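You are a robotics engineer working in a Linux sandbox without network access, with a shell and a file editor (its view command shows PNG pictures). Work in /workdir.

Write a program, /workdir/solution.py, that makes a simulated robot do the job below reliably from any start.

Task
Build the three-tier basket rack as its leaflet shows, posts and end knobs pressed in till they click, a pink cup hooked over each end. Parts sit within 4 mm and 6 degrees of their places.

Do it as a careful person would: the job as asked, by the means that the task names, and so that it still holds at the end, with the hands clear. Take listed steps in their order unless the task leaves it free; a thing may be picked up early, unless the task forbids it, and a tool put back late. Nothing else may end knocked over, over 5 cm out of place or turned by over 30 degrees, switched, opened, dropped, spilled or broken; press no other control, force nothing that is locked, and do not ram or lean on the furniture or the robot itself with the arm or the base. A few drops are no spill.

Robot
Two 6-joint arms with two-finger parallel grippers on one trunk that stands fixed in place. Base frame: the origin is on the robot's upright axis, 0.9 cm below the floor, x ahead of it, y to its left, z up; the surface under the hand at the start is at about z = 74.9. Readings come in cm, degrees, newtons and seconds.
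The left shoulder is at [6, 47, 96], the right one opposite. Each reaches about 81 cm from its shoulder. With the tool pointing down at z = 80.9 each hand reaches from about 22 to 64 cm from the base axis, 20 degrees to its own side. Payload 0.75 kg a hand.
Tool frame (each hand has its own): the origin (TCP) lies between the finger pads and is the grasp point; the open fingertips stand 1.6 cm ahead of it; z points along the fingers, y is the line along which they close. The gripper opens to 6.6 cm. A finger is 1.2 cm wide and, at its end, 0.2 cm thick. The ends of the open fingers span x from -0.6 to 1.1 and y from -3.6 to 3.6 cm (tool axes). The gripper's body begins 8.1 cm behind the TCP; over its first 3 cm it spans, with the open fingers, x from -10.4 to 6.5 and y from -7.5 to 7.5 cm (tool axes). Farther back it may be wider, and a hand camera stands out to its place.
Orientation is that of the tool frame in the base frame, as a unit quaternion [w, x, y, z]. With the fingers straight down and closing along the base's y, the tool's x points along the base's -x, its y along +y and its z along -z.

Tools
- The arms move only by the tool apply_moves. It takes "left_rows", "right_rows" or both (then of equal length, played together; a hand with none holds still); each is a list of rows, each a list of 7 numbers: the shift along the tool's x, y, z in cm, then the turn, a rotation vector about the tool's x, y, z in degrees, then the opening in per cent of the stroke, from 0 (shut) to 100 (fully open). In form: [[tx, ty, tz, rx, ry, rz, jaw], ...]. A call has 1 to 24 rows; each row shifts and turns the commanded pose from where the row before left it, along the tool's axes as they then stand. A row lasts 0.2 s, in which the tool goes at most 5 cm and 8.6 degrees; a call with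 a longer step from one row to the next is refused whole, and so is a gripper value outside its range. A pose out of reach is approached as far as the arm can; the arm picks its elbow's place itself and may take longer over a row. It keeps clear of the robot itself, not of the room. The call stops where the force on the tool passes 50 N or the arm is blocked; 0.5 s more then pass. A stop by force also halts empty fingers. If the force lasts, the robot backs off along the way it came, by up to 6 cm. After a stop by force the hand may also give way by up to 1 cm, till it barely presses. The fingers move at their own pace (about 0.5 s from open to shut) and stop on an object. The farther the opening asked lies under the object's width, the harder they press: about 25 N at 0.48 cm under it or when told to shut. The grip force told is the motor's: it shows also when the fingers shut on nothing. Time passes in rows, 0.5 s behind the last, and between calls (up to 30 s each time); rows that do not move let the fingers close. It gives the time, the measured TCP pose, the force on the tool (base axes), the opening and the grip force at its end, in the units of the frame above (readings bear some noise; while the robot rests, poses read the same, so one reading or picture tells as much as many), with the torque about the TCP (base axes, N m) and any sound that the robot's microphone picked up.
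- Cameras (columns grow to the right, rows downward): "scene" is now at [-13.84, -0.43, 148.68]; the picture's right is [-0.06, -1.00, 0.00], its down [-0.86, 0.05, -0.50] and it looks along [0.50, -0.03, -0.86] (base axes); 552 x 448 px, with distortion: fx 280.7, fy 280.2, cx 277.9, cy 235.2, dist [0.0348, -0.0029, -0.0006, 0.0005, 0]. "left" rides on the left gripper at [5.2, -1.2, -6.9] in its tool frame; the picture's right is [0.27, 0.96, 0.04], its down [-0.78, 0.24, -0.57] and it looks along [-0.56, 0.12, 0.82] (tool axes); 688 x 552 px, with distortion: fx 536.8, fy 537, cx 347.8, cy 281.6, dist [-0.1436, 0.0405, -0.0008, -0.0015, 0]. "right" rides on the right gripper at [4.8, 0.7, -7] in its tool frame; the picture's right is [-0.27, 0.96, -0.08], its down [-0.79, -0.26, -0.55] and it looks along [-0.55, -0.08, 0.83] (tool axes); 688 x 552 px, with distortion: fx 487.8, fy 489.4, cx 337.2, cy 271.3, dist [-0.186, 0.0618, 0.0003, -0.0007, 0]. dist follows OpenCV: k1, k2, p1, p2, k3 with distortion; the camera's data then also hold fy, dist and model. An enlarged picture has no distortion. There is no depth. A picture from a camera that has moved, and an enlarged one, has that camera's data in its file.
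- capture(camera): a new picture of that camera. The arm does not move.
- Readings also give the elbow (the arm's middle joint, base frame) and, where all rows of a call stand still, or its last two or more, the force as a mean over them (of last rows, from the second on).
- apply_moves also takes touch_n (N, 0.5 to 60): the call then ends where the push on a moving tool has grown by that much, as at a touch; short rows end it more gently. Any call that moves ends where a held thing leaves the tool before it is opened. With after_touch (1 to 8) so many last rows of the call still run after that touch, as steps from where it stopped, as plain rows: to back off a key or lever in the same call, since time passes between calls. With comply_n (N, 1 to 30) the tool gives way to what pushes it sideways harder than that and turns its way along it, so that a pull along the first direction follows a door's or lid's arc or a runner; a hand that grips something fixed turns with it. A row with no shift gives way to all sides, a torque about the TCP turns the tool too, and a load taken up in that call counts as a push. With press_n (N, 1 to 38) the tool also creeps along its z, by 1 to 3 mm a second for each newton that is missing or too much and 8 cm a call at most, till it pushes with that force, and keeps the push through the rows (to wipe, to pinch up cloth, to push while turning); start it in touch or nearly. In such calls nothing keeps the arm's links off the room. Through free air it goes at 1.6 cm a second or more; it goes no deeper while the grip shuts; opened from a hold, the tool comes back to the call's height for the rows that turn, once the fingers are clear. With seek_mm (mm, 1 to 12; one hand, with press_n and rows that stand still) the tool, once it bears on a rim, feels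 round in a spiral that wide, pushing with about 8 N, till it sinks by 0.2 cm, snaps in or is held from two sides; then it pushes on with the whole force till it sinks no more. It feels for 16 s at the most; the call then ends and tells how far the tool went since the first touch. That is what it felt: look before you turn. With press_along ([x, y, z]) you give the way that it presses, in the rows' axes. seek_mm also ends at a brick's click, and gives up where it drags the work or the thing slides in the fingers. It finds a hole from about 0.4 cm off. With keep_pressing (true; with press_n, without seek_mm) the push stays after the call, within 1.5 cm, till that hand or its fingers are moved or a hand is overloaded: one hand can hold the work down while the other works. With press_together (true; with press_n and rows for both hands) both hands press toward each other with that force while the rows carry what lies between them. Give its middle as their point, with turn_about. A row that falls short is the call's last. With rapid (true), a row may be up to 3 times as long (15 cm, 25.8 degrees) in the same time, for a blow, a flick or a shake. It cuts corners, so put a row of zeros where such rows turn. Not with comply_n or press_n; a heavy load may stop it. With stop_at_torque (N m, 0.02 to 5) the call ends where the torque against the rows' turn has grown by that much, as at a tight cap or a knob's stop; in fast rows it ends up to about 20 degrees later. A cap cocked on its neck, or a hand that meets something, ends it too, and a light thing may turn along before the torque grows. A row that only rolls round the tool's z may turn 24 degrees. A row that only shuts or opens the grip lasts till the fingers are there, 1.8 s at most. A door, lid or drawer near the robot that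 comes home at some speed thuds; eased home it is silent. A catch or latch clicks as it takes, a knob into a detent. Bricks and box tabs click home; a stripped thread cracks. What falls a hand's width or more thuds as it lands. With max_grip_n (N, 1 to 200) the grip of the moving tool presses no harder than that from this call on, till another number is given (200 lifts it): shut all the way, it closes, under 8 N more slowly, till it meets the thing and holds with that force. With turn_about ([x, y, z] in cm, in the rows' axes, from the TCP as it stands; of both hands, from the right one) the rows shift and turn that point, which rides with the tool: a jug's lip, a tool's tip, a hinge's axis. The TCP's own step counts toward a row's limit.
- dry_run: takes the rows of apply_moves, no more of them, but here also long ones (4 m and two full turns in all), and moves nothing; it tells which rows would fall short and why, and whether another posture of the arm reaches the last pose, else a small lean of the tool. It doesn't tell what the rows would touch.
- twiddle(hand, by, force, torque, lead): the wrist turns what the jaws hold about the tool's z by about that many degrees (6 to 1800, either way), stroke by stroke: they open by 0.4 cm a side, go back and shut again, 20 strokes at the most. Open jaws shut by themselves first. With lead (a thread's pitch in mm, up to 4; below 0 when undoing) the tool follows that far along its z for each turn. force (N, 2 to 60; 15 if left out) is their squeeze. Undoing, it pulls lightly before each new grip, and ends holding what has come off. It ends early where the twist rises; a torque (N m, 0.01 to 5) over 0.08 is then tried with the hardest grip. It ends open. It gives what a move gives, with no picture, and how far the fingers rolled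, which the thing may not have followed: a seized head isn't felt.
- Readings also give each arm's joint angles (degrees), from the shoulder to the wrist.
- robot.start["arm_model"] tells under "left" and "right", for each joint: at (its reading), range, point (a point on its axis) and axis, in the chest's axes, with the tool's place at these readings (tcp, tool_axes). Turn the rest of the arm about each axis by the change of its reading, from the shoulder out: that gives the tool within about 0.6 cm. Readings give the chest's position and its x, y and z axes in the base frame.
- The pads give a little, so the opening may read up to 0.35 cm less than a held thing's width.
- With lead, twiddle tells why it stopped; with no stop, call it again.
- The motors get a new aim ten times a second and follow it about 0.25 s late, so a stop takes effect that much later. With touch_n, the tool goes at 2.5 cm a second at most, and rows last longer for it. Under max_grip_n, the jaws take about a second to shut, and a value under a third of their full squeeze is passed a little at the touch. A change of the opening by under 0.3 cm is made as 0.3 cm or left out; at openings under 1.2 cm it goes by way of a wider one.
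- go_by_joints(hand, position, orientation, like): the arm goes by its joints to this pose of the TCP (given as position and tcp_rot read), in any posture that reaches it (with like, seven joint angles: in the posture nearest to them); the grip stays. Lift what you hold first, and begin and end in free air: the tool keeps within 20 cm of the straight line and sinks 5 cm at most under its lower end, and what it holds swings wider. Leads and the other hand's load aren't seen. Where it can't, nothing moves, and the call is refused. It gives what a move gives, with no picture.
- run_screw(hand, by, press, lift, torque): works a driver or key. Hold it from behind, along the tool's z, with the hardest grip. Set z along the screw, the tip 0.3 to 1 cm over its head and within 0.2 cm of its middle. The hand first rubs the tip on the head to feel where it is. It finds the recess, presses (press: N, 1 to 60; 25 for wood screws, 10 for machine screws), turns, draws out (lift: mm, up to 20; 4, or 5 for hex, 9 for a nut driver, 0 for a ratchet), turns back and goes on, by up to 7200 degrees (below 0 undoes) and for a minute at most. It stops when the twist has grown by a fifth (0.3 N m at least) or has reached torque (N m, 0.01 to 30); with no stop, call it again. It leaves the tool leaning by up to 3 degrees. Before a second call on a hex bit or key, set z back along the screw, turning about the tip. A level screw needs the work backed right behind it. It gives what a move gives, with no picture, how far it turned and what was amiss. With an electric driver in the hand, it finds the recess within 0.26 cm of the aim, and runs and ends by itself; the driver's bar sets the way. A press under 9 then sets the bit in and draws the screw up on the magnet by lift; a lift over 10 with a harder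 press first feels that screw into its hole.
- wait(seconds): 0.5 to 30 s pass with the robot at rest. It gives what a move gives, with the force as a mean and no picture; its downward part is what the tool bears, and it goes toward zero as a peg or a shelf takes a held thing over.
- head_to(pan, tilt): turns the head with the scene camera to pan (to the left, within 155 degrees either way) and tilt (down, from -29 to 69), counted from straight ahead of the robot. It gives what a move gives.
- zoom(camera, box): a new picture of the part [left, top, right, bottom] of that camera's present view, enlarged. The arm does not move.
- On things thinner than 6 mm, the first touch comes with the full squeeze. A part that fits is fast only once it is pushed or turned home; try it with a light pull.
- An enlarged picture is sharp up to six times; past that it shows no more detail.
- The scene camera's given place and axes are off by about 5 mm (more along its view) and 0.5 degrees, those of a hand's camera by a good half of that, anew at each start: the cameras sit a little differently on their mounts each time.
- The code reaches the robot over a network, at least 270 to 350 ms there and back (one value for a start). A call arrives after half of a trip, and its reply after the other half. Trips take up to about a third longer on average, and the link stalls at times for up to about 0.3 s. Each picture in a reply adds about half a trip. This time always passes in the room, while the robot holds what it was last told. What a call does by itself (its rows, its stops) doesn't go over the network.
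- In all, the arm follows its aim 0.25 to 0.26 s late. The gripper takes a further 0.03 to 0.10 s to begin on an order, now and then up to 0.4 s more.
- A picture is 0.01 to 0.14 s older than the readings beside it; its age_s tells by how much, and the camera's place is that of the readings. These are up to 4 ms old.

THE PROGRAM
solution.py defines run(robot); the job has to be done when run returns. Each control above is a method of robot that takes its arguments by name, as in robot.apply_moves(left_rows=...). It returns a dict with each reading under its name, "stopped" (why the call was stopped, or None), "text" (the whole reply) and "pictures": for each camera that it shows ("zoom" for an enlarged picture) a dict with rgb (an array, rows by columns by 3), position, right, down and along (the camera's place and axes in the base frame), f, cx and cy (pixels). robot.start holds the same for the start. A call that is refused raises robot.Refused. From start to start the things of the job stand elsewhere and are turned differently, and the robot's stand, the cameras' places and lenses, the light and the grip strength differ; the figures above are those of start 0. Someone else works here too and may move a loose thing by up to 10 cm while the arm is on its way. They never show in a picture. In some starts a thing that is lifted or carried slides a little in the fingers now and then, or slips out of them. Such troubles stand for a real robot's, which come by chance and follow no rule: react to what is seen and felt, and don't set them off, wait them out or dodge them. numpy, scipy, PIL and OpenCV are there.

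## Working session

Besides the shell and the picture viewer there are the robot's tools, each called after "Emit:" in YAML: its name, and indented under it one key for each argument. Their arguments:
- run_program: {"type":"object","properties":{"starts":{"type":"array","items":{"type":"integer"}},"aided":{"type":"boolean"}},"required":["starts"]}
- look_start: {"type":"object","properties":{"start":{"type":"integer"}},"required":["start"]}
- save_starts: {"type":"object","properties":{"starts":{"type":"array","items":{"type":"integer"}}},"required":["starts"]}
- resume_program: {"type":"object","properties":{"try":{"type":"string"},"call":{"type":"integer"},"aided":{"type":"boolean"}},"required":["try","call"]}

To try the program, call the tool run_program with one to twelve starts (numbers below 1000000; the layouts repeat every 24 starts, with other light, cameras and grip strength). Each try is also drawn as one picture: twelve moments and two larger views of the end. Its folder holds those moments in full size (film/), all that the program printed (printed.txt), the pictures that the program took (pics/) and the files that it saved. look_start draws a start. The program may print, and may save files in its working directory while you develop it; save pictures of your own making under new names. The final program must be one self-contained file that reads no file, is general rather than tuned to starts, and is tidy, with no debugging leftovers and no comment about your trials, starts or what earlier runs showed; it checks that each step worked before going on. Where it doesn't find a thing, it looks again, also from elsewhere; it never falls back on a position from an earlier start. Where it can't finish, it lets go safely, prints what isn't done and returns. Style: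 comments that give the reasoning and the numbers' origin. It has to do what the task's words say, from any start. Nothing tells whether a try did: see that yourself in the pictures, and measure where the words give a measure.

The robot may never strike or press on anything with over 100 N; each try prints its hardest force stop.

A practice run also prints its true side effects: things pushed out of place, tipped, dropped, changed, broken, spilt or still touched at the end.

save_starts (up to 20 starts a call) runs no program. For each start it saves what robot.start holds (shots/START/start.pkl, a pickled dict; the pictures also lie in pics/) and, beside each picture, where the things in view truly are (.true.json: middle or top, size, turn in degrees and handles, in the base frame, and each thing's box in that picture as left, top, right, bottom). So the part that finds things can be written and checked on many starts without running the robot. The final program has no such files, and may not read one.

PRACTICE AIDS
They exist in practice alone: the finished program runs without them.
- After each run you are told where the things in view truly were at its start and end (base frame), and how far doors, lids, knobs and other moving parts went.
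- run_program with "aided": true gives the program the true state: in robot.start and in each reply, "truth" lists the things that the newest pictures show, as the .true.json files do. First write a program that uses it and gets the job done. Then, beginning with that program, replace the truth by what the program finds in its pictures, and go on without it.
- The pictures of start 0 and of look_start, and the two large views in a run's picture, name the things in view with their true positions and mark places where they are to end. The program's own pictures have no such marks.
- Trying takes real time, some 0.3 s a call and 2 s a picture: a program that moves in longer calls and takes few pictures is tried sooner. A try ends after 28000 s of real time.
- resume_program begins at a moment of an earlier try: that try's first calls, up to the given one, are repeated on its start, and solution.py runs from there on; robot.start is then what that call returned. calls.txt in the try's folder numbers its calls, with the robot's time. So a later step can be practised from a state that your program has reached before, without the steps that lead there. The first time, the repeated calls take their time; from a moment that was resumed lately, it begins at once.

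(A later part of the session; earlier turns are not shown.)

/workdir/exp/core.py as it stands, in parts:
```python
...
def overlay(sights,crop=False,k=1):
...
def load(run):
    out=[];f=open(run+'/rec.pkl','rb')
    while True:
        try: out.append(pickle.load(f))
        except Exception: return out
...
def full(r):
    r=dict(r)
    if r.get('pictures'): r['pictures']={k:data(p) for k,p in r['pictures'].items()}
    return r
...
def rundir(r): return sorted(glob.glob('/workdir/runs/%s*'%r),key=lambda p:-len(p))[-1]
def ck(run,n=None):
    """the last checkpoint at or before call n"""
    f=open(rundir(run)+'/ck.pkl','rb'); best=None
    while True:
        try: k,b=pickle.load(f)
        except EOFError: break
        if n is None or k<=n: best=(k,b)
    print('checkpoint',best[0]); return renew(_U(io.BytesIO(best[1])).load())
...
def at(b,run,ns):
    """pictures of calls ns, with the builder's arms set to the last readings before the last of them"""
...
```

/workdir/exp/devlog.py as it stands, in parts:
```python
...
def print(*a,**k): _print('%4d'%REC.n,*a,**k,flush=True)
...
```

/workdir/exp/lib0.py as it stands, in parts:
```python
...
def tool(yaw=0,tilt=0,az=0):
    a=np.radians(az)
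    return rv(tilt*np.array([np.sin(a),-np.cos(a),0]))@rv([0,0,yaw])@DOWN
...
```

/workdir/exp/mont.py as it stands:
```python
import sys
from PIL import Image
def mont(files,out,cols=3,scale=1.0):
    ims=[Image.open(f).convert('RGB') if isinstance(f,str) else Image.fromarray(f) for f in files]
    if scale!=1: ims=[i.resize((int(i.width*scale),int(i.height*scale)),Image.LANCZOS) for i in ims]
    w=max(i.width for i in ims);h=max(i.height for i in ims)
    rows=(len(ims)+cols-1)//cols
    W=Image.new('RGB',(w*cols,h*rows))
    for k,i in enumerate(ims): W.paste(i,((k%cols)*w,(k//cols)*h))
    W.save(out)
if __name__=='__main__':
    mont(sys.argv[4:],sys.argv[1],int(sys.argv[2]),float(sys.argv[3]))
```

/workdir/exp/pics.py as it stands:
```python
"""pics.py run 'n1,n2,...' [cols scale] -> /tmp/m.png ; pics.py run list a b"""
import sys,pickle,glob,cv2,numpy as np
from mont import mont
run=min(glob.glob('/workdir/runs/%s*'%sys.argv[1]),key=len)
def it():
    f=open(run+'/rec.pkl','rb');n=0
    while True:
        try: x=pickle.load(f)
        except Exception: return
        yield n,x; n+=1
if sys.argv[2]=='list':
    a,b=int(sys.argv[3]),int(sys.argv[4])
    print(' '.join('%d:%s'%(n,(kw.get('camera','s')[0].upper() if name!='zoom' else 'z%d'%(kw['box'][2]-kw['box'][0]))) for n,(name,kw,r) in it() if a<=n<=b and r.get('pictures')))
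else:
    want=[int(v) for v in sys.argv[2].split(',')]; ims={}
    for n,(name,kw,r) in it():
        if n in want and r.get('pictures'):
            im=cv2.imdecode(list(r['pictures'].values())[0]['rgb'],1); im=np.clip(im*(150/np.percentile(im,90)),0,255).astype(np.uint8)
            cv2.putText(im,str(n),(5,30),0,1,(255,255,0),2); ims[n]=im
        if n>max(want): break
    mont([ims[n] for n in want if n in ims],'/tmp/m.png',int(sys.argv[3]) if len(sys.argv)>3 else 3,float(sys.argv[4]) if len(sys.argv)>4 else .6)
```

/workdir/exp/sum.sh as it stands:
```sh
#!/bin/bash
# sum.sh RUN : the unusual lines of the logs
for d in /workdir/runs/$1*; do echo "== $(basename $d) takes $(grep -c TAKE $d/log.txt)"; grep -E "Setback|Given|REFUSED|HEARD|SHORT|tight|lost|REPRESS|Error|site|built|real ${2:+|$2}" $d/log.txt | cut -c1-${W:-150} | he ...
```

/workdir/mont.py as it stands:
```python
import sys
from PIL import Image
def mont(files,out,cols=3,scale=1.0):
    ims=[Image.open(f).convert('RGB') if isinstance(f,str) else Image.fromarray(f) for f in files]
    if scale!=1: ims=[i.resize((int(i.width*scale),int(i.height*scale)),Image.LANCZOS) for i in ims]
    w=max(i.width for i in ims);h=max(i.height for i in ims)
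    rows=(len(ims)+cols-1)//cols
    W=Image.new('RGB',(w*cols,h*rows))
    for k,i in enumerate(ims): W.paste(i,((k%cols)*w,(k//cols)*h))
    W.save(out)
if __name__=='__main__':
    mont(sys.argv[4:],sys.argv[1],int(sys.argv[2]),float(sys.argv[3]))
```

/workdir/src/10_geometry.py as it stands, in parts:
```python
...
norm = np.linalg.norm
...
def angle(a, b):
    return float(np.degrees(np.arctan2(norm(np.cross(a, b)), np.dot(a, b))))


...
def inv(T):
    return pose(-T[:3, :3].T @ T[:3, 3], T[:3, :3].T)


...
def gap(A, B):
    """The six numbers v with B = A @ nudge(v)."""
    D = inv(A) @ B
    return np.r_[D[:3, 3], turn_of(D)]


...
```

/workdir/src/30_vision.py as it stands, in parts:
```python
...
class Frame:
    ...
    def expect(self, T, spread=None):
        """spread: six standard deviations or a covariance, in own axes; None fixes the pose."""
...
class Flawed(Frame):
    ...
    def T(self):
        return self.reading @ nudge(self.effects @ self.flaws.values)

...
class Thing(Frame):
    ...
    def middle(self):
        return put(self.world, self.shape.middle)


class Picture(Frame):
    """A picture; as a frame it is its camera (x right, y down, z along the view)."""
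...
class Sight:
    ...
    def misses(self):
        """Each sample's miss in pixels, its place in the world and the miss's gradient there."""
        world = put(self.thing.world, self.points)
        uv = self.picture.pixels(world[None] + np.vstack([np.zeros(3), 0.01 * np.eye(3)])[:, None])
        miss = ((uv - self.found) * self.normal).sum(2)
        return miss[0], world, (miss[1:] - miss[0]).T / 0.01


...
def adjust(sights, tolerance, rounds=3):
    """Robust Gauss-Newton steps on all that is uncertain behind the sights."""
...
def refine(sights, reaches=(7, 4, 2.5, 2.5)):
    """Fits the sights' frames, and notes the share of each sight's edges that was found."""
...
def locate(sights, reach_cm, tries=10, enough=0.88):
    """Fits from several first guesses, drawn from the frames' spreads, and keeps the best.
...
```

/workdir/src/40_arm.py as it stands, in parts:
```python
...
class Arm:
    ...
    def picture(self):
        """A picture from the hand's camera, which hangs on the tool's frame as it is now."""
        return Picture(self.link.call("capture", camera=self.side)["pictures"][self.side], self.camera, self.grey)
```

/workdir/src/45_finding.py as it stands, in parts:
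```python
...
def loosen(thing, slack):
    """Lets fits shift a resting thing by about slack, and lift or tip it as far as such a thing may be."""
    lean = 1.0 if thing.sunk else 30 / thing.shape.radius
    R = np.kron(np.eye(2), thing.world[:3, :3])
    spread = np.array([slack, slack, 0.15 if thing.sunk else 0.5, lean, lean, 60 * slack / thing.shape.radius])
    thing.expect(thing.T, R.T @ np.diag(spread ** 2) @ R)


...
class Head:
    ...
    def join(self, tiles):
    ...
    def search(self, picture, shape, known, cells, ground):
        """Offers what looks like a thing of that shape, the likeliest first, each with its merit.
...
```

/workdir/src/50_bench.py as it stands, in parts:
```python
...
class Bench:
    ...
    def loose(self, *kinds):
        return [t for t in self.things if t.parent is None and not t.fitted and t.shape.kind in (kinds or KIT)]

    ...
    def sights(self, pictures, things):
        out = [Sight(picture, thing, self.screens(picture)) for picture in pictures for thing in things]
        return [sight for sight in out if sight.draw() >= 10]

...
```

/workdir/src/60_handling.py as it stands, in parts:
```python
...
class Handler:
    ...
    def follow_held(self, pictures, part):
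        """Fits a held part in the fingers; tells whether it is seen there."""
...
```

```bash
cd /workdir; cp -r src bak/src_016; W=125 N=26 exp/sum.sh 016 | grep -vE "site|real|built"
```

```text
== 016_start0 takes 26
 496    tight route -0.76 [0.63, 4]
 819    tight route -1.58 [2.49, 4]
 870    tight route -0.84 [4, 4]
 944    tight route -1.23 [4, 4]
== 016_start1 takes 25
 377 Setback: the long post did not click
 429 Setback: the long post did not click
 447    tight route -2.04 [0.57, 4]
 745    tight route -0.87 [4, 4]
 867    tight route -0.66 [4, 4]
== 016_start10 takes 29
 388    lost long post [39.91 19.65 80.35]
 388 Setback: the long post is not where it was
 654    tight route -0.97 [4, 4]
 751    lost short post [46.76 26.05 79.24]
 751 Setback: the short post is not where it was
 924    lost knob [29.1  33.62 75.79]
 924 Setback: the knob is not where it was
 969    tight route -0.79 [4, 4]
== 016_start12 takes 28
 221    SHORT  row 1 (row 1: the arm would meet the robot's body; short by 0.4 cm and 1.0 degrees)
 222    SHORT  row 1 (row 1: the arm would meet the robot's body; short by 0.4 cm and 0.0 degrees)
 223    SHORT  row 1 (row 1: the arm would meet the robot's body; short by 0.4 cm and 0.0 degrees)
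 483    tight route -1.98 [0.65, 4]
 744    tight route -1.63 [1.87, 4]
 794    tight route -0.71 [4, 4]
 895    lost knob [23.42 33.24 75.51]
 895 Setback: the knob is not where it was
== 016_start13 takes 24
 112 Setback: the left arm was stopped: stopped in row 1 (left hand): the force on the tool passed its limit at 50 N (the rea
 112    lost knob [30.74 33.51 75.82]
 534    tight route -0.63 [3.53, 4]
 719    tight route -0.93 [4, 4]
 761    tight route -1.19 [4, 4]
== 016_start19 takes 25
 712    tight route -1.69 [0.49, 4]
 890    tight route -0.67 [4, 4]
== 016_start3 takes 27
 176    lost knob [28.74 32.97 74.11]
 455    tight route -2.5 [0.42, 4]
 455 Setback: there is no clear way for the left arm
 753    tight route -0.75 [3.85, 4]
 802    tight route -1.0 [4, 4]
 858    lost knob [32.34 33.41 75.21]
 858 Setback: the knob is not where it was
 948    tight route -0.61 [3.89, 4]
== 016_start4 takes 17
  72    lost green [ 67.57 -42.99  76.72]
  95    lost divider [ 49.64 -26.83  77.3 ]
  95    lost divider [ 55.35 -27.24  77.28]
 135 Setback: the fingers missed the knob
 145    lost divider [ 48.27 -26.33  77.2 ]
 145    lost divider [ 45.87 -21.51  77.24]
 165 Setback: the left arm was stopped: stopped in row 3 (left hand): the force on the tool passed its limit at 60 N (the rea
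 250    SHORT  row 1 (row 1: the arm can't take that pose from this posture; short by 0.0 cm and 3.0 degrees)
 354 Setback: the divider does not go into its seat
 381    lost divider [ 52.2  -26.63  77.27]
 385 Setback: there is no room to take the divider as it lies
 394    lost blue [67.91 19.33 76.32]
 486 Setback: the divider does not go into its seat
 542    lost divider [ 55.68 -27.33  77.29]
 542 Setback: the divider is not where it was
 795    lost divider [ 46.67 -24.81  78.12]
 795 Setback: the divider is not where it was
 824    lost divider [ 45.9  -24.67  77.1 ]
 824 Setback: no grip brings the divider to its place
 871    lost divider [ 45.98 -24.64  77.11]
 871 Setback: no grip brings the divider to its place
 974 Setback: no divider is to be seen
1004    lost divider [ 45.97 -24.65  77.15]
1004 Setback: no grip brings the divider to its place
1117 Setback: no divider is to be seen
== 016_start5 takes 26
 365    lost long post [45.21 12.   80.61]
 365 Setback: the long post is not where it was
 613    tight route -0.63 [4, 4]
 911    tight route -0.72 [4, 4]
== 016_start7 takes 30
 348 Setback: the long post did not click
 354    lost knob [40.12 -7.51 77.04]
 682 Setback: the short post did not click
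 747    tight route -0.93 [4, 4]
 827    tight route -0.61 [3.97, 4]
 914 Setback: the cup does not sit in its place
 942 Setback: the rack is not seen
 980 Setback: the rack is not seen
1019 Setback: the rack is not seen
1058 Setback: the rack is not seen
1098 Setback: the rack is not seen
1098    lost cup [ 28.47 -44.63 111.04]
1105    HEARD thud, thud, thud
1126 Setback: the rack is not seen
1163 Setback: the rack is not seen
1175 Given up, since the rack is not seen. Not done: [('cup', 'blue')].
== 016_start8 takes 26
 504 Setback: the short post is not seen in the fingers
 522    lost short post [23.15 33.14 76.74]
 522    lost knob [29.01 33.79 74.3 ]
 547    SHORT  row 12 (row 12: the arm would meet the robot's body; short by 0.3 cm and 2.0 degrees)
 549    REFUSED go_by_joints it found no way there; nothing moved
 778    tight route -0.93 [4, 4]
 792    lost knob [ 35.31 -28.87  74.87]
 792 Setback: the knob is not where it was
 839    tight route -1.22 [4, 4]
== 016_start9 takes 24
 708    tight route -1.66 [0.68, 4]
 831    tight route -0.61 [4, 4]
 869    tight route -0.83 [4, 4]
```

```bash
cd /workdir && cat > exp/lg <<'E'
#!/bin/bash
# lg RUN a b [exclude regex]
awk -v a=$2 -v b=$3 '$1>=a && $1<=b' /workdir/runs/$1/log.txt | grep -vE "${4:-zzzz}" | sed -E 's/ +/ /g; s/\[ /[/g; s/ \]/]/g' | cut -c1-${W:-150}
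E
chmod +x exp/lg; exp/lg 016_start7 880 945; python3 exp/pics.py 016_start7 list 895 945
```

```text
 880 TAKE cup t=1747.2 right cost 0.04 open 2.2 tilt 0 [50.26 -38.92 77.69] -> [27.09 -11.27 97.28] [8. 30. 100. -0. 50. 56.]
 885 seen [-0.16 -0.05 -0.01] [0.2 -0.75 0.07] [(0.75, 205), (0.7, 245)]
 890 at pick [0. 0.08 0.11] [-0.12 -0.02 -0.18] [-0.8 -0.5 5.5]
 891 shut 0.17 0.18
 892 lifted [-0.25 -0.09 1.51] [0.94 0.29 -0.07] [0.1 1.1 -10.]
 896 held [0.02 0.01 -0.77 0.22 0.27 0.23] [(0.49, 150), (0.89, 193)]
 896 held [0.02 -0.03 -0.77 0.85 0.24 0.27] [(0.52, 152), (0.85, 204)]
 896 rack [0.03 -0. -0.21] [(0.7, 30), (0.77, 283)]
 899 held [0. -0. -0. -0.05 0.12 -0.09] [(0.54, 151), (0.87, 199)]
 899 held [0. -0. -0. -0.05 0.13 -0.09] [(0.56, 151), (0.86, 199)]
 899 rack [0. -0.01 -0.03] [(0.75, 281)]
 902 aligned 3 [0.13 1.62] 0.25 [1.2 4.2 5.6]
 903 down [0.16 1.26] -0.23 -4.3 12
 904 down [0.04 0.83] -0.26 0.2 12
 905 down [0.03 0.24] -0.34 1.1 12
 910 rack [0.04 -0.09 -0.14] [(0.78, 261)]
 910 seated True [-0.12 -1.01 -0.02 0.12 -1.59 -0.24] [(0.81, 220), (0.73, 200)]
 910 seated False [-0.13 -1.02 -0.03 0.23 -2.06 -0.18] [(0.86, 220), (0.66, 188)]
 914 studied [28.71 -10.71 95.02] 2 -90 0.84 0 3
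 914 Setback: the cup does not sit in its place
 923 TAKE cup t=1815.5 right cost 0.04 open 2.2 tilt 2 [28.71 -10.71 95.02] -> [27.11 -11.19 97.27] [55. 10. 95. 1. 73. 52.]
 927 seen [-0.09 -0.01 -0.09] [-0.02 0.18 0.13] [(0.44, 185), (0.96, 187)]
 932 at pick [-0.1 -0.05 -0.22] [0.48 0.52 -0.32] [-4.8 -8.4 -2.5]
 933 shut 0.17 0.18
 934 lifted [0.11 0.23 1.77] [0.35 0.21 0.13] [1.7 0.7 -9.]
 938 held [-0.04 -0.01 -0.09 0.49 2.24 0.48] [(0.63, 117), (0.67, 187)]
 938 held [-0.03 -0.02 -0.1 0.54 2.54 0.36] [(0.63, 116), (0.69, 190)]
 938 rack [-0.26 -0.44 3.65] [(0.3, 281)]
 941 rack [1.43 0.69 -0.07] [(0.08, 282)]
 942 Setback: the rack is not seen
 945 held [-0.02 0. 0.05 -0.14 0.49 -0.14] [(0.66, 117), (0.66, 188)]
 945 held [-0.02 0. 0.05 -0.13 0.38 -0.11] [(0.66, 117), (0.64, 177)]
895:R 896:z127 898:R 899:z115 909:R 910:z111 912:R 914:R 918:z138 919:z138 920:z138 921:z138 922:z138 923:z138 926:R 927:z92 937:R 938:z126 941:z98 942:z359 944:R 945:z92
```

```bash
cd /workdir && python3 exp/pics.py 016_start7 884,885,898,899,910,938 3 .62; exp/lg 016_start7 60 80 | grep cup
```

```text
 74 ? cup 0.88 [40.63 -37.8 77.67] 0
 74 ? cup 0.87 [50.26 -38.89 77.69] 0
```

View /tmp/m.png

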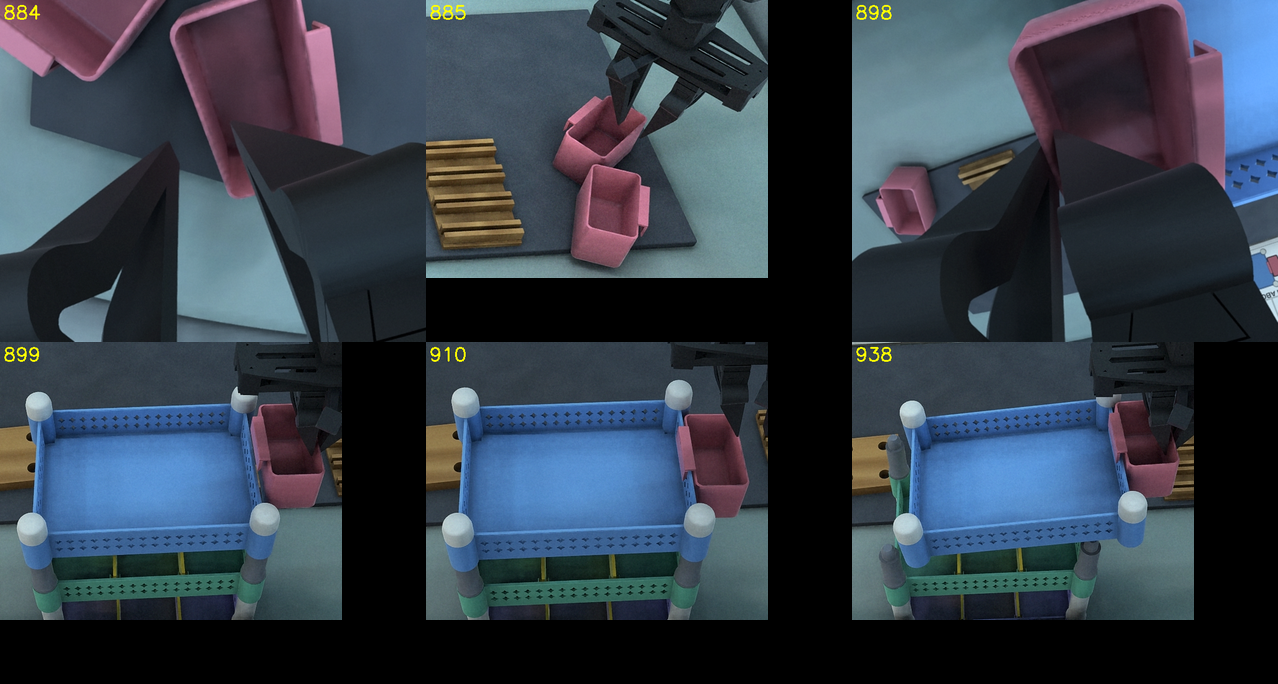

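```bash
cd /workdir && cat > /tmp/t.py <<'E'
import sys,re; sys.path[:0]=['/workdir','/workdir/exp']
from core import *
run='016_start7'; b=ck(run,882); B=b.bench; arm=B.arms[1]; H=b.handler
cup=max(B.loose('cup'),key=lambda t:t.middle[0]); ims=[]
p=at(b,run,[884,885]); loosen(cup,.4); s=B.sights(p,[cup]); locate(s,1); print([x.support for x in s]); ims+=[overlay([x],340) for x in s]
T0=cup.T.copy()
for x in s:
    cup.expect(T0,[1,1,1,3,3,3]); locate([x],1); print('single',x.support,(cup.T-T0)[:3,3],gap(T0,cup.T)[3:])
cup.T=T0
at(b,run,[891]); cup.expect(inv(arm.tool.T)@cup.T); cup.parent=arm.tool; G=cup.T.copy()
p=at(b,run,[898,899]); H.follow_held(p,cup); s=B.sights(p,[cup]); refine(s); ims+=[overlay([x],340) for x in s]
for ss in ([s[0]],[s[1]],s):
    cup.expect(G,[1,1,1,5,5,5]); locate(ss,2,tries=30); print([x.support for x in ss],(cup.world-arm.tool.T@G)[:3,3],gap(G,cup.T))
ims+=[overlay([x],340) for x in s]
mont(ims,'/tmp/m.png',2,1)
E
python3 /tmp/t.py; exp/lg 016_start7 1 260 | grep -E "right cal"
```

```text
checkpoint 880
[0.7463414669036865, 0.6955599188804626]
single 0.7317073345184326 [ 0.   -0.01 -0.01] [-0.03  0.54 -0.05]
single 0.8507022261619568 [ 0.06  0.05 -0.04] [-0.02  0.51 -0.14]
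   held [ 0.02  0.   -0.77  0.14  0.49  0.13] [(0.54, 151), (0.88, 194)]
   held [ 0.02  0.01 -0.77  0.13  0.43  0.14] [(0.53, 150), (0.89, 192)]
[0.7313432693481445] [ 0.05 -0.03 -0.6 ] [-0.04 -0.04 -0.6  -0.21  1.09 -0.15]
[0.9074363112449646] [-0.07  0.04 -0.71] [ 0.04  0.07 -0.71  0.35  0.35 -0.06]
[0.526321530342102, 0.8882833123207092] [-0.    0.03 -0.77] [ 0.02  0.01 -0.77  0.13  0.42  0.15]
 45 right cal [0.19 0.19 -0.04 -0.85 0.72 -1.07] [0.99] 0.9443
 48 right cal [-0.1 0.01 0.01 0.76 -0.91 -0.31] [0.99, 0.68] 0.9445
 50 right cal [-0. 0.02 -0.01 -0.06 0. -0.01] [0.97] 0.9441
 53 right cal [0. -0.01 -0. 0.01 0.01 -0.] [1.0] 0.9427
 55 right cal [0. -0. -0. 0. 0. -0.] [0.99] 0.9434
 58 right cal [-0.01 -0.01 0.01 -0.02 -0.01 -0.01] [0.95, 1.0] 0.9441
 61 right cal [-0. -0. 0. 0. 0. 0.] [0.99] 0.944
 195 right cal [0.01 0. -0.01 -0. -0.01 0.01] [0.99] 0.9441
 198 right cal [0. 0. -0. 0.03 -0.02 0.02] [0.96] 0.9445
 201 right cal [-0. -0. -0. -0.07 0.03 0.03] [0.99] 0.9445
```

View /tmp/m.png

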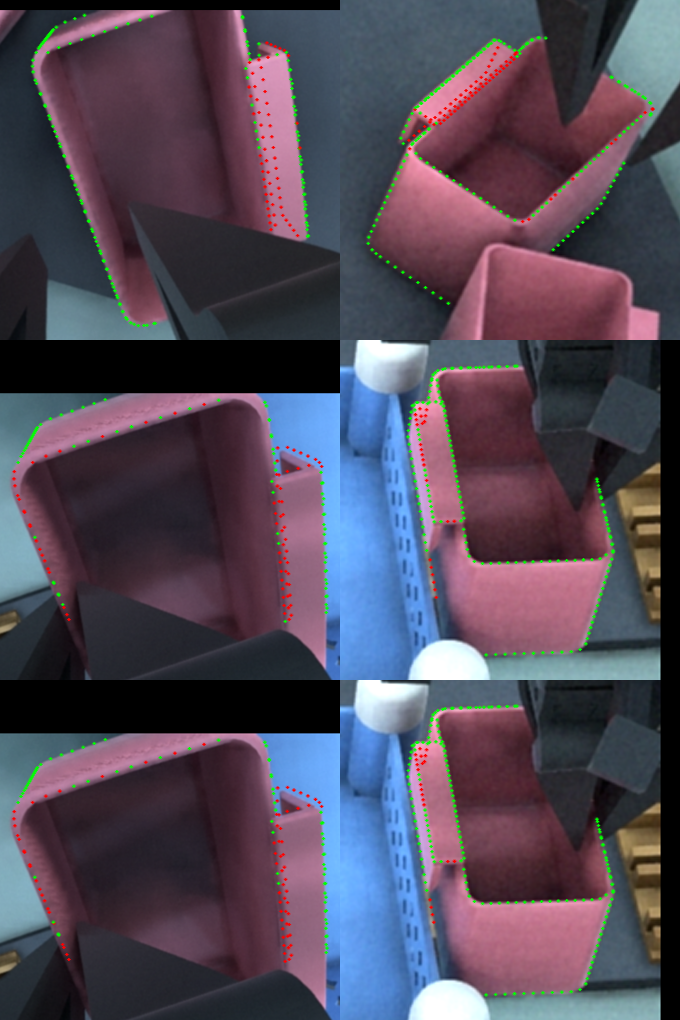

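```bash
cd /workdir && cat > exp/slips.py <<'E'
import glob,re,sys,numpy as np
for f in sorted(glob.glob('/workdir/runs/%s*/log.txt'%sys.argv[1])):
    kind=None;last=None;out=[]
    for l in open(f):
        if 'TAKE' in l: kind=l.split()[2]
        if ' held [' in l:
            v=np.array(re.search(r'\[(.*?)\]',l).group(1).split(),float); n=l.split()[0]
            if (np.linalg.norm(v[:3])>.33 or np.linalg.norm(v[3:])>4) and n!=last: out.append('%s %s %.1f/%.0f'%(n,kind,np.linalg.norm(v[:3]),np.linalg.norm(v[3:]))); last=n
    print(f.split('/')[3][4:],'; '.join(out))
E
python3 exp/slips.py 016; W=130 exp/lg 016_start4 60 170 "down|aligned|held|rack \[|lifted"
```

```text
start0 567 divider 0.3/9; 597 divider 0.3/2; 932 knob 0.5/2; 1038 cup 0.4/1
start1 
start10 224 knob 0.3/4
start12 175 knob 0.2/5; 519 divider 0.4/2; 748 blue 0.5/2; 924 knob 0.3/4; 991 cup 0.4/1; 1045 cup 0.3/3
start13 460 divider 0.4/1; 675 blue 0.5/0
start19 716 blue 0.3/1
start3 162 knob 0.3/23; 266 divider 0.5/0; 497 green 0.8/1; 999 cup 0.4/1
start4 162 knob 1.6/6; 170 knob 0.3/4; 199 purple 0.7/1; 289 divider 0.8/3; 358 divider 0.9/18; 409 divider 1.0/4; 412 divider 0.3/1; 490 divider 1.2/16; 522 divider 1.0/3; 566 divider 0.8/2; 744 green 1.1/2; 775 divider 0.6/2
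start5 745 blue 0.6/1
start7 119 knob 0.2/8; 813 knob 0.6/2; 896 cup 0.8/0; 1129 cup 0.5/0
start8 149 purple 0.4/1; 262 long 0.6/1; 473 divider 0.5/2; 504 short 0.7/3; 508 short 0.9/0; 731 blue 0.6/3; 765 knob 0.5/3
start9 168 purple 0.4/2; 478 divider 0.5/1
 60 right cal [-0. 0. -0. 0. 0. -0.] [0.94] 1.0477
 67 verge [43.83 -0.1 73.69] -1.1439295965057288 [(1.0, 150)]
 67 mat ends -46.5 33.75
 69 verge [16.92 0.04 73.69] 178.91468012495653 [(0.68, 102)]
 72 lost green [67.57 -42.99 76.72]
 72 ? green 0.98 [67.84 -43.07 77.67] 0
 72 ? cup 1.0 [44.71 -39.53 78.32] 0
 72 ? cup 0.97 [53.05 -40.64 78.07] 1
 72 ? divider 1.0 [47.01 -25.73 77.31] 1
 72 ? divider 0.99 [49.44 -26.82 77.3] 1
 72 ? divider 0.9 [55.57 -27.25 77.28] 1
 72 ? divider 0.7 [56.27 -28.01 75.94] 45
 72 ? long post 1.0 [49.92 11.52 80.05] 0
 72 ? long post 1.0 [49.39 17.01 80.05] 0
 72 ? long post 0.98 [55.52 12.03 80.] 0
 72 ? long post 0.99 [54.96 17.51 80.04] 0
 72 ? short post 1.0 [48.93 22.47 78.89] 0
 72 ? short post 0.95 [48.35 27.96 78.9] 0
 72 ? short post 1.0 [53.86 28.47 78.89] 0
 72 ? short post 1.0 [54.37 22.99 78.89] 0
 72 ? knob 1.0 [46.82 -9.08 76.69] 0
 72 ? knob 1.0 [47.03 1.53 76.69] 0
 72 ? knob 1.0 [46.93 -3.78 76.68] 0
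 72 ? knob 1.0 [47.2 6.33 76.45] 91
 76 studied [55.98 -27.73 73.96] 35 -6 0.4 3.6 3
 76 ? divider 0.68 [57.3 -28.81 74.71] 90
 80 studied [57.53 -28.9 73.97] 89 -2 0.28 3.6 3
 80 ? divider 0.61 [56.23 -25.2 76.16] 45
 86 studied [53.29 -24.95 79.04] 44 -3 0.38 3.6 3
 91 studied [46.59 6.32 76.04] 95 29 0.8 0 3
 95 lost divider [49.64 -26.83 77.3]
 95 lost divider [55.35 -27.24 77.28]
 95 ? divider 1.0 [52.14 -26.59 77.28] 2
 95 ? divider 1.0 [48.43 -26.47 77.23] 0
 95 ? divider 1.0 [46.23 -21.29 77.24] 0
 95 site [29.58 2. 78.72] strip 26.9 spare 9.6
 95 TAKE knob t=234.9 left cost 3.78 open 3.4 tilt 11 [46.59 6.32 76.04] -> [34.43 33.63 75.11] [-47. 52. 63. 9. 56. -81.]
 100 seen [-0.01 -0.11 0.05] [1.5 -1.23 -5.27] [(0.94, 109), (0.35, 104)]
 105 at pick [-0.02 0.03 0.1] [0.16 -0.03 -0.04] [-11.8 12. 5.7]
 106 shut 2.35 2.62
 122 seated False [0.5 0.55 -0.44 0.74 -0.42 -0.] [(0.32, 93), (1.0, 112)]
 122 TAKE knob t=301.0 right cost 0.44 open 4.6 tilt 16 [46.93 -3.78 76.68] -> [32.95 -29.57 75.16] [50. 51. 64. -10. 52. -143.]
 129 seen [-0.73 0.04 0.76] [-0.52 -0.22 4.09] [(0.51, 93), (1.0, 70)]
 134 at pick [-0.06 -0.02 -0.15] [0.06 0.01 -0.05] [-1.9 -1.6 2.]
 135 shut 2.14 2.62
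 135 Setback: the fingers missed the knob
 145 lost divider [48.27 -26.33 77.2]
 145 lost divider [45.87 -21.51 77.24]
 145 ? divider 1.0 [53.31 -27.03 77.26] 0
 145 ? divider 0.99 [55.58 -27.24 77.28] 1
 145 TAKE knob t=370.8 left cost 0.50 open 4.6 tilt 24 [47.08 1.12 76.7] -> [28.71 33.52 75.16] [-52. 51. 67. 16. 42. 142.]
 150 seen [-0.98 -0.01 0.05] [-0.06 0.19 4.85] [(0.98, 93), (0.63, 59)]
 155 at pick [-0.02 -0.12 0.1] [-0.09 -0.03 0.03] [-8.1 9.7 3.9]
 156 shut 2.36 2.62
 165 Setback: the left arm was stopped: stopped in row 3 (left hand): the force on the tool passed its limit at 60 N (the readings
```

```bash
cd /workdir && W=130 exp/lg 016_start4 1 60; exp/lg 016_start4 190 250 | grep cal; python3 exp/pics.py 016_start4 list 15 30; grep -h -E "^ *[0-9]+ (green|blue|purple) " runs/016*/log.txt | awk '{print $(NF-1)}' | sort | tr '\n' ' '
```

```text
 19 ? purple 0.78 [57.31 -6.05 79.13] 1
 20 purple [58.86 -6.34 79.91] 0.88 1.0435961888139973
 20 ? green 0.75 [67.27 -42.39 77.17] 0
 21 green [67.37 -42.57 79.09] 0.91 1.0435961888139973
 21 ? blue 0.75 [67.31 19.35 77.23] 0
 22 blue [67.34 19.27 79.18] 0.86 1.0435961888139973
 27 left cal [0.25 1.13 0.33 -2.61 1.04 -1.08] [0.62, 0.94, 0.93] 1.0302
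 29 left cal [0.09 0.05 -0.17 0.01 -0.09 -0.32] [0.96, 0.92] 1.0404
 31 left cal [-0.1 -0.02 -0.03 0.13 -0.24 -0.04] [0.85, 0.93] 1.0457
 33 left cal [-0.09 0. -0.03 0.2 0.01 0.03] [0.83, 0.91] 1.0457
 35 left cal [-0.01 -0.01 -0.03 -0.01 0.04 0.03] [0.82, 0.88] 1.0461
 38 left cal [-0. 0. -0.01 -0. -0. 0.] [0.96] 1.045
 41 left cal [-0.02 0. -0.03 -0.02 -0.02 0.] [0.85, 0.9] 1.0455
 45 right cal [-1.02 0.1 0.27 -0.5 -2.56 0.98] [0.92, 0.87] 1.0465
 48 right cal [0.02 -0.01 0.01 0.09 0.05 0.01] [0.94] 1.0447
 50 right cal [0. -0.01 -0.01 0.03 -0.02 0.02] [0.91] 1.046
 53 right cal [-0. -0. -0. 0. -0. 0.] [0.93] 1.0465
 56 right cal [-0.01 0. -0.02 -0. 0. -0.] [0.76, 0.95] 1.0491
 58 right cal [-0. 0.01 -0. -0. -0. -0.] [0.93] 1.0481
 60 right cal [-0. 0. -0. 0. 0. -0.] [0.94] 1.0477
16:R 18:S 19:z359 20:z92 21:z92 22:z92 23:z92 24:z92 25:z92 27:L 29:L
0.84 0.86 0.88 0.9 0.9 0.91 0.91 0.92 0.94 0.94 0.95 0.95 0.95 0.95 0.95 0.96 0.96 0.96 0.96 0.96 0.97 0.97 0.97 0.98 0.98 0.98 0.98 0.98 0.98 0.98 0.98 0.98 0.99 0.99 0.99 0.99 
```

```bash
cd /workdir && cat > /tmp/t.py <<'E'
import sys,re; sys.path[:0]=['/workdir','/workdir/exp']
from core import *
for run in ['016_start%d'%k for k in (0,1,3,5,9,10,12,4)]:
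    with contextlib.redirect_stdout(None): b=ck(run,110)
    B=b.bench
    f=open(rundir(run)+'/rec.pkl','rb')
    while True:
        x=pickle.load(f)
        if x[0]=='capture' and x[1]['camera']=='scene': break
    p0=Picture(full(x[2])['pictures']['scene'])
    print(run,round(B.scale,3),gap(p0.T,B.head.view.T),[round(float(np.median(abs(s.misses()[0]))),2) for s in B.calibration[:3]],round(max(np.median(abs(s.misses()[0])) for s in B.calibration[3:]),2))
ps=at(b,run,[23,24,25]); ims=[]
for p,s in zip(ps,B.calibration):
    s.picture.rgb=p.rgb; ims.append(overlay([s],420)); print(s.thing.T[:3,3],angle(s.thing.T[:3,2],Z))
mont(ims,'/tmp/m.png',3,1)
E
python3 /tmp/t.py
```

```text
016_start0 0.949 [-0.14  0.54 -1.    0.01 -0.66  0.31] [0.25, 1.48, 4.43] 1.4
016_start1 0.983 [ 0.39  0.42  1.02  0.11 -0.18  0.24] [0.2, 0.34, 0.18] 0.65
016_start3 0.95 [ 0.13 -0.1   0.76  0.05  0.53 -0.25] [0.23, 6.8, 0.26] 0.56Traceback (most recent call last):
  File "/tmp/t.py", line 4, in <module>
    with contextlib.redirect_stdout(None): b=ck(run,110)
                                             ~~^^^^^^^^^
  File "/workdir/exp/core.py", line 72, in ck
    print('checkpoint',best[0]); return renew(_U(io.BytesIO(best[1])).load())
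                       ~~~~^^^
TypeError: 'NoneType' object is not subscriptable
```

View /tmp/m.png

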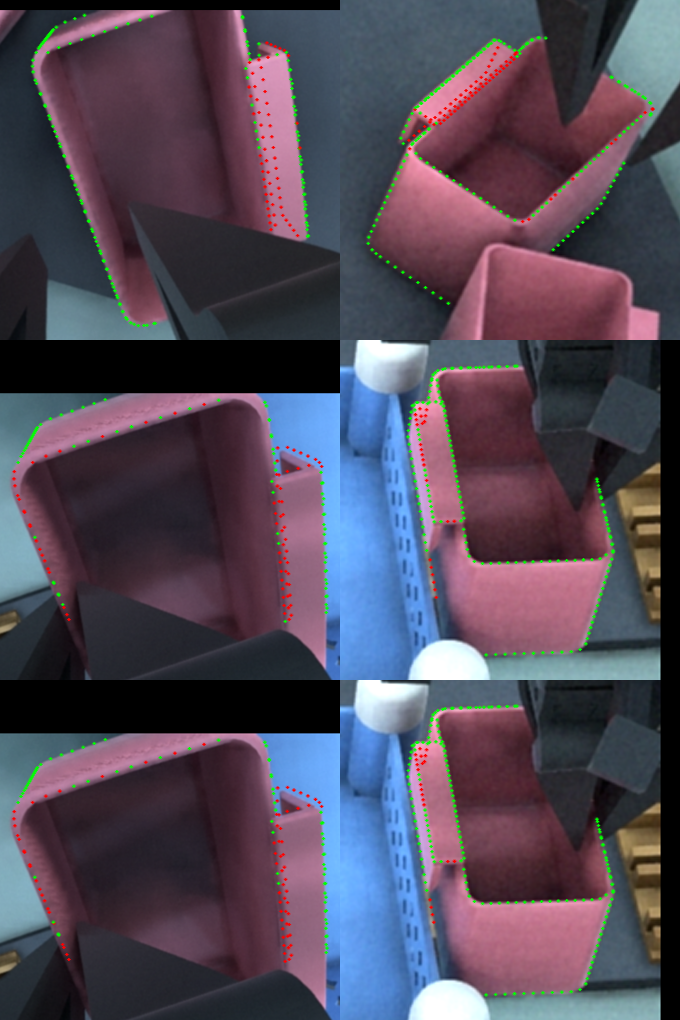

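```bash
cd /workdir && cat > /tmp/t.py <<'E'
import sys,re; sys.path[:0]=['/workdir','/workdir/exp']
from core import *
def rep(B): return [round(float(np.median(abs(s.misses()[0]))),1) for s in B.calibration[:3]],np.sort([np.median(abs(s.misses()[0])) for s in B.calibration[3:]])[[len(B.calibration)//2,-1]]
for run in ['016_start%d'%k for k in (0,1,3,4,5,7,8,9,10,12,13,19)]:
    n=pickle.load(open(rundir(run)+'/ck.pkl','rb'))[0]
    with contextlib.redirect_stdout(None): b=ck(run,n)
    B=b.bench
    f=open(rundir(run)+'/rec.pkl','rb')
    while True:
        x=pickle.load(f)
        if x[0]=='capture' and x[1]['camera']=='scene': break
    p0=Picture(full(x[2])['pictures']['scene']); h=B.head.view; T=h.T.copy(); r0=rep(B)
    h.expect(p0.T,[.5,.5,.8,.5,.5,.5]); h.T=T.copy()
    for tol in (40,10,4,1.5): adjust(B.calibration,tol,2)
    seen=[sum(s.thing is c.thing for s in B.calibration[3:]) for c in B.calibration[:3]]
    print(run[9:],seen,*r0,'->',*rep(B),gap(T,h.T),round(B.size_flaw.values[0],4))
E
python3 /tmp/t.py
```

```text
0 [9, 6, 8] [0.2, 1.5, 4.4] [0.29 1.4 ] -> [0.2, 0.7, 4.5] [0.26 0.58] [-0.08 -0.01  0.14  0.02  0.08  0.02] 0.0012
1 [7, 6, 10] [0.2, 0.3, 0.2] [0.32 0.65] -> [0.2, 0.3, 0.2] [0.32 0.67] [ 0.    0.   -0.01  0.    0.   -0.  ] -0.0
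3 [7, 5, 6] [0.2, 6.8, 0.3] [0.28 0.56] -> [0.2, 6.8, 0.2] [0.28 0.56] [ 0. -0. -0.  0.  0.  0.] -0.0
4 [7, 8, 7] [12.5, 2.3, 1.9] [0.32 0.5 ] -> [1.0, 3.2, 9.4] [0.33 0.71] [-0.17  1.55  0.41  0.88  0.14 -0.24] -0.0006
5 [6, 9, 5] [0.2, 0.2, 0.2] [0.27 0.45] -> [0.2, 0.2, 0.2] [0.24 0.45] [ 0. -0. -0. -0.  0.  0.] -0.0
7 [8, 8, 5] [0.2, 8.0, 0.5] [0.26 0.52] -> [0.4, 3.7, 0.6] [0.28 0.69] [ 0.31  0.37  0.34  0.34 -0.16 -0.16] -0.0004
8 [9, 5, 8] [0.2, 0.2, 0.2] [0.28 0.55] -> [0.2, 0.2, 0.2] [0.28 0.56] [ 0. -0. -0.  0. -0. -0.] -0.0
9 [8, 8, 7] [0.3, 10.6, 9.4] [0.32 0.57] -> [0.8, 3.4, 8.1] [0.32 0.59] [-0.59  1.15 -0.11  0.94  0.44 -0.22] -0.0016
10 [11, 7, 6] [0.2, 0.3, 0.3] [0.32 0.44] -> [0.2, 0.2, 0.3] [0.32 0.47] [-0.02 -0.01  0.01 -0.01  0.01 -0.  ] 0.0002
12 [10, 5, 11] [0.7, 9.6, 0.5] [0.29 0.6 ] -> [0.5, 5.4, 0.5] [0.32 0.89] [-0.15  0.32  0.52  0.32  0.14 -0.01] -0.0009
13 [4, 7, 8] [0.2, 7.8, 0.2] [0.27 0.55] -> [0.3, 5.8, 0.2] [0.25 0.6 ] [ 0.2   0.04 -0.08  0.09 -0.13  0.14] 0.0005
19 [9, 10, 6] [0.2, 6.5, 0.5] [0.24 0.51] -> [0.6, 2.3, 0.8] [0.27 0.53] [-0.74 -0.34 -0.54 -0.32  0.51 -0.08] 0.0002
```

```bash
cd /workdir && ls && wc -l src/*.py && ls runs 2>/dev/null | tail -30
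```

```text
bak
exp
mk
mont.py
pics
runs
shots
show.py
solution.py
src
start0
   182 src/10_geometry.py
   255 src/20_shapes.py
   373 src/30_vision.py
   259 src/40_arm.py
   221 src/45_finding.py
   481 src/50_bench.py
   349 src/60_handling.py
   264 src/70_building.py
  2384 total
009_start13
009_start16
010_start2
011_start2
012_start2
013_start2
014_start2
014_start4
014_start6
014_start7
015_start11
015_start18
015_start2
015_start20
015_start4
015_start6
015_start7
015_start9
016_start0
016_start1
016_start10
016_start12
016_start13
016_start19
016_start3
016_start4
016_start5
016_start7
016_start8
016_start9
```

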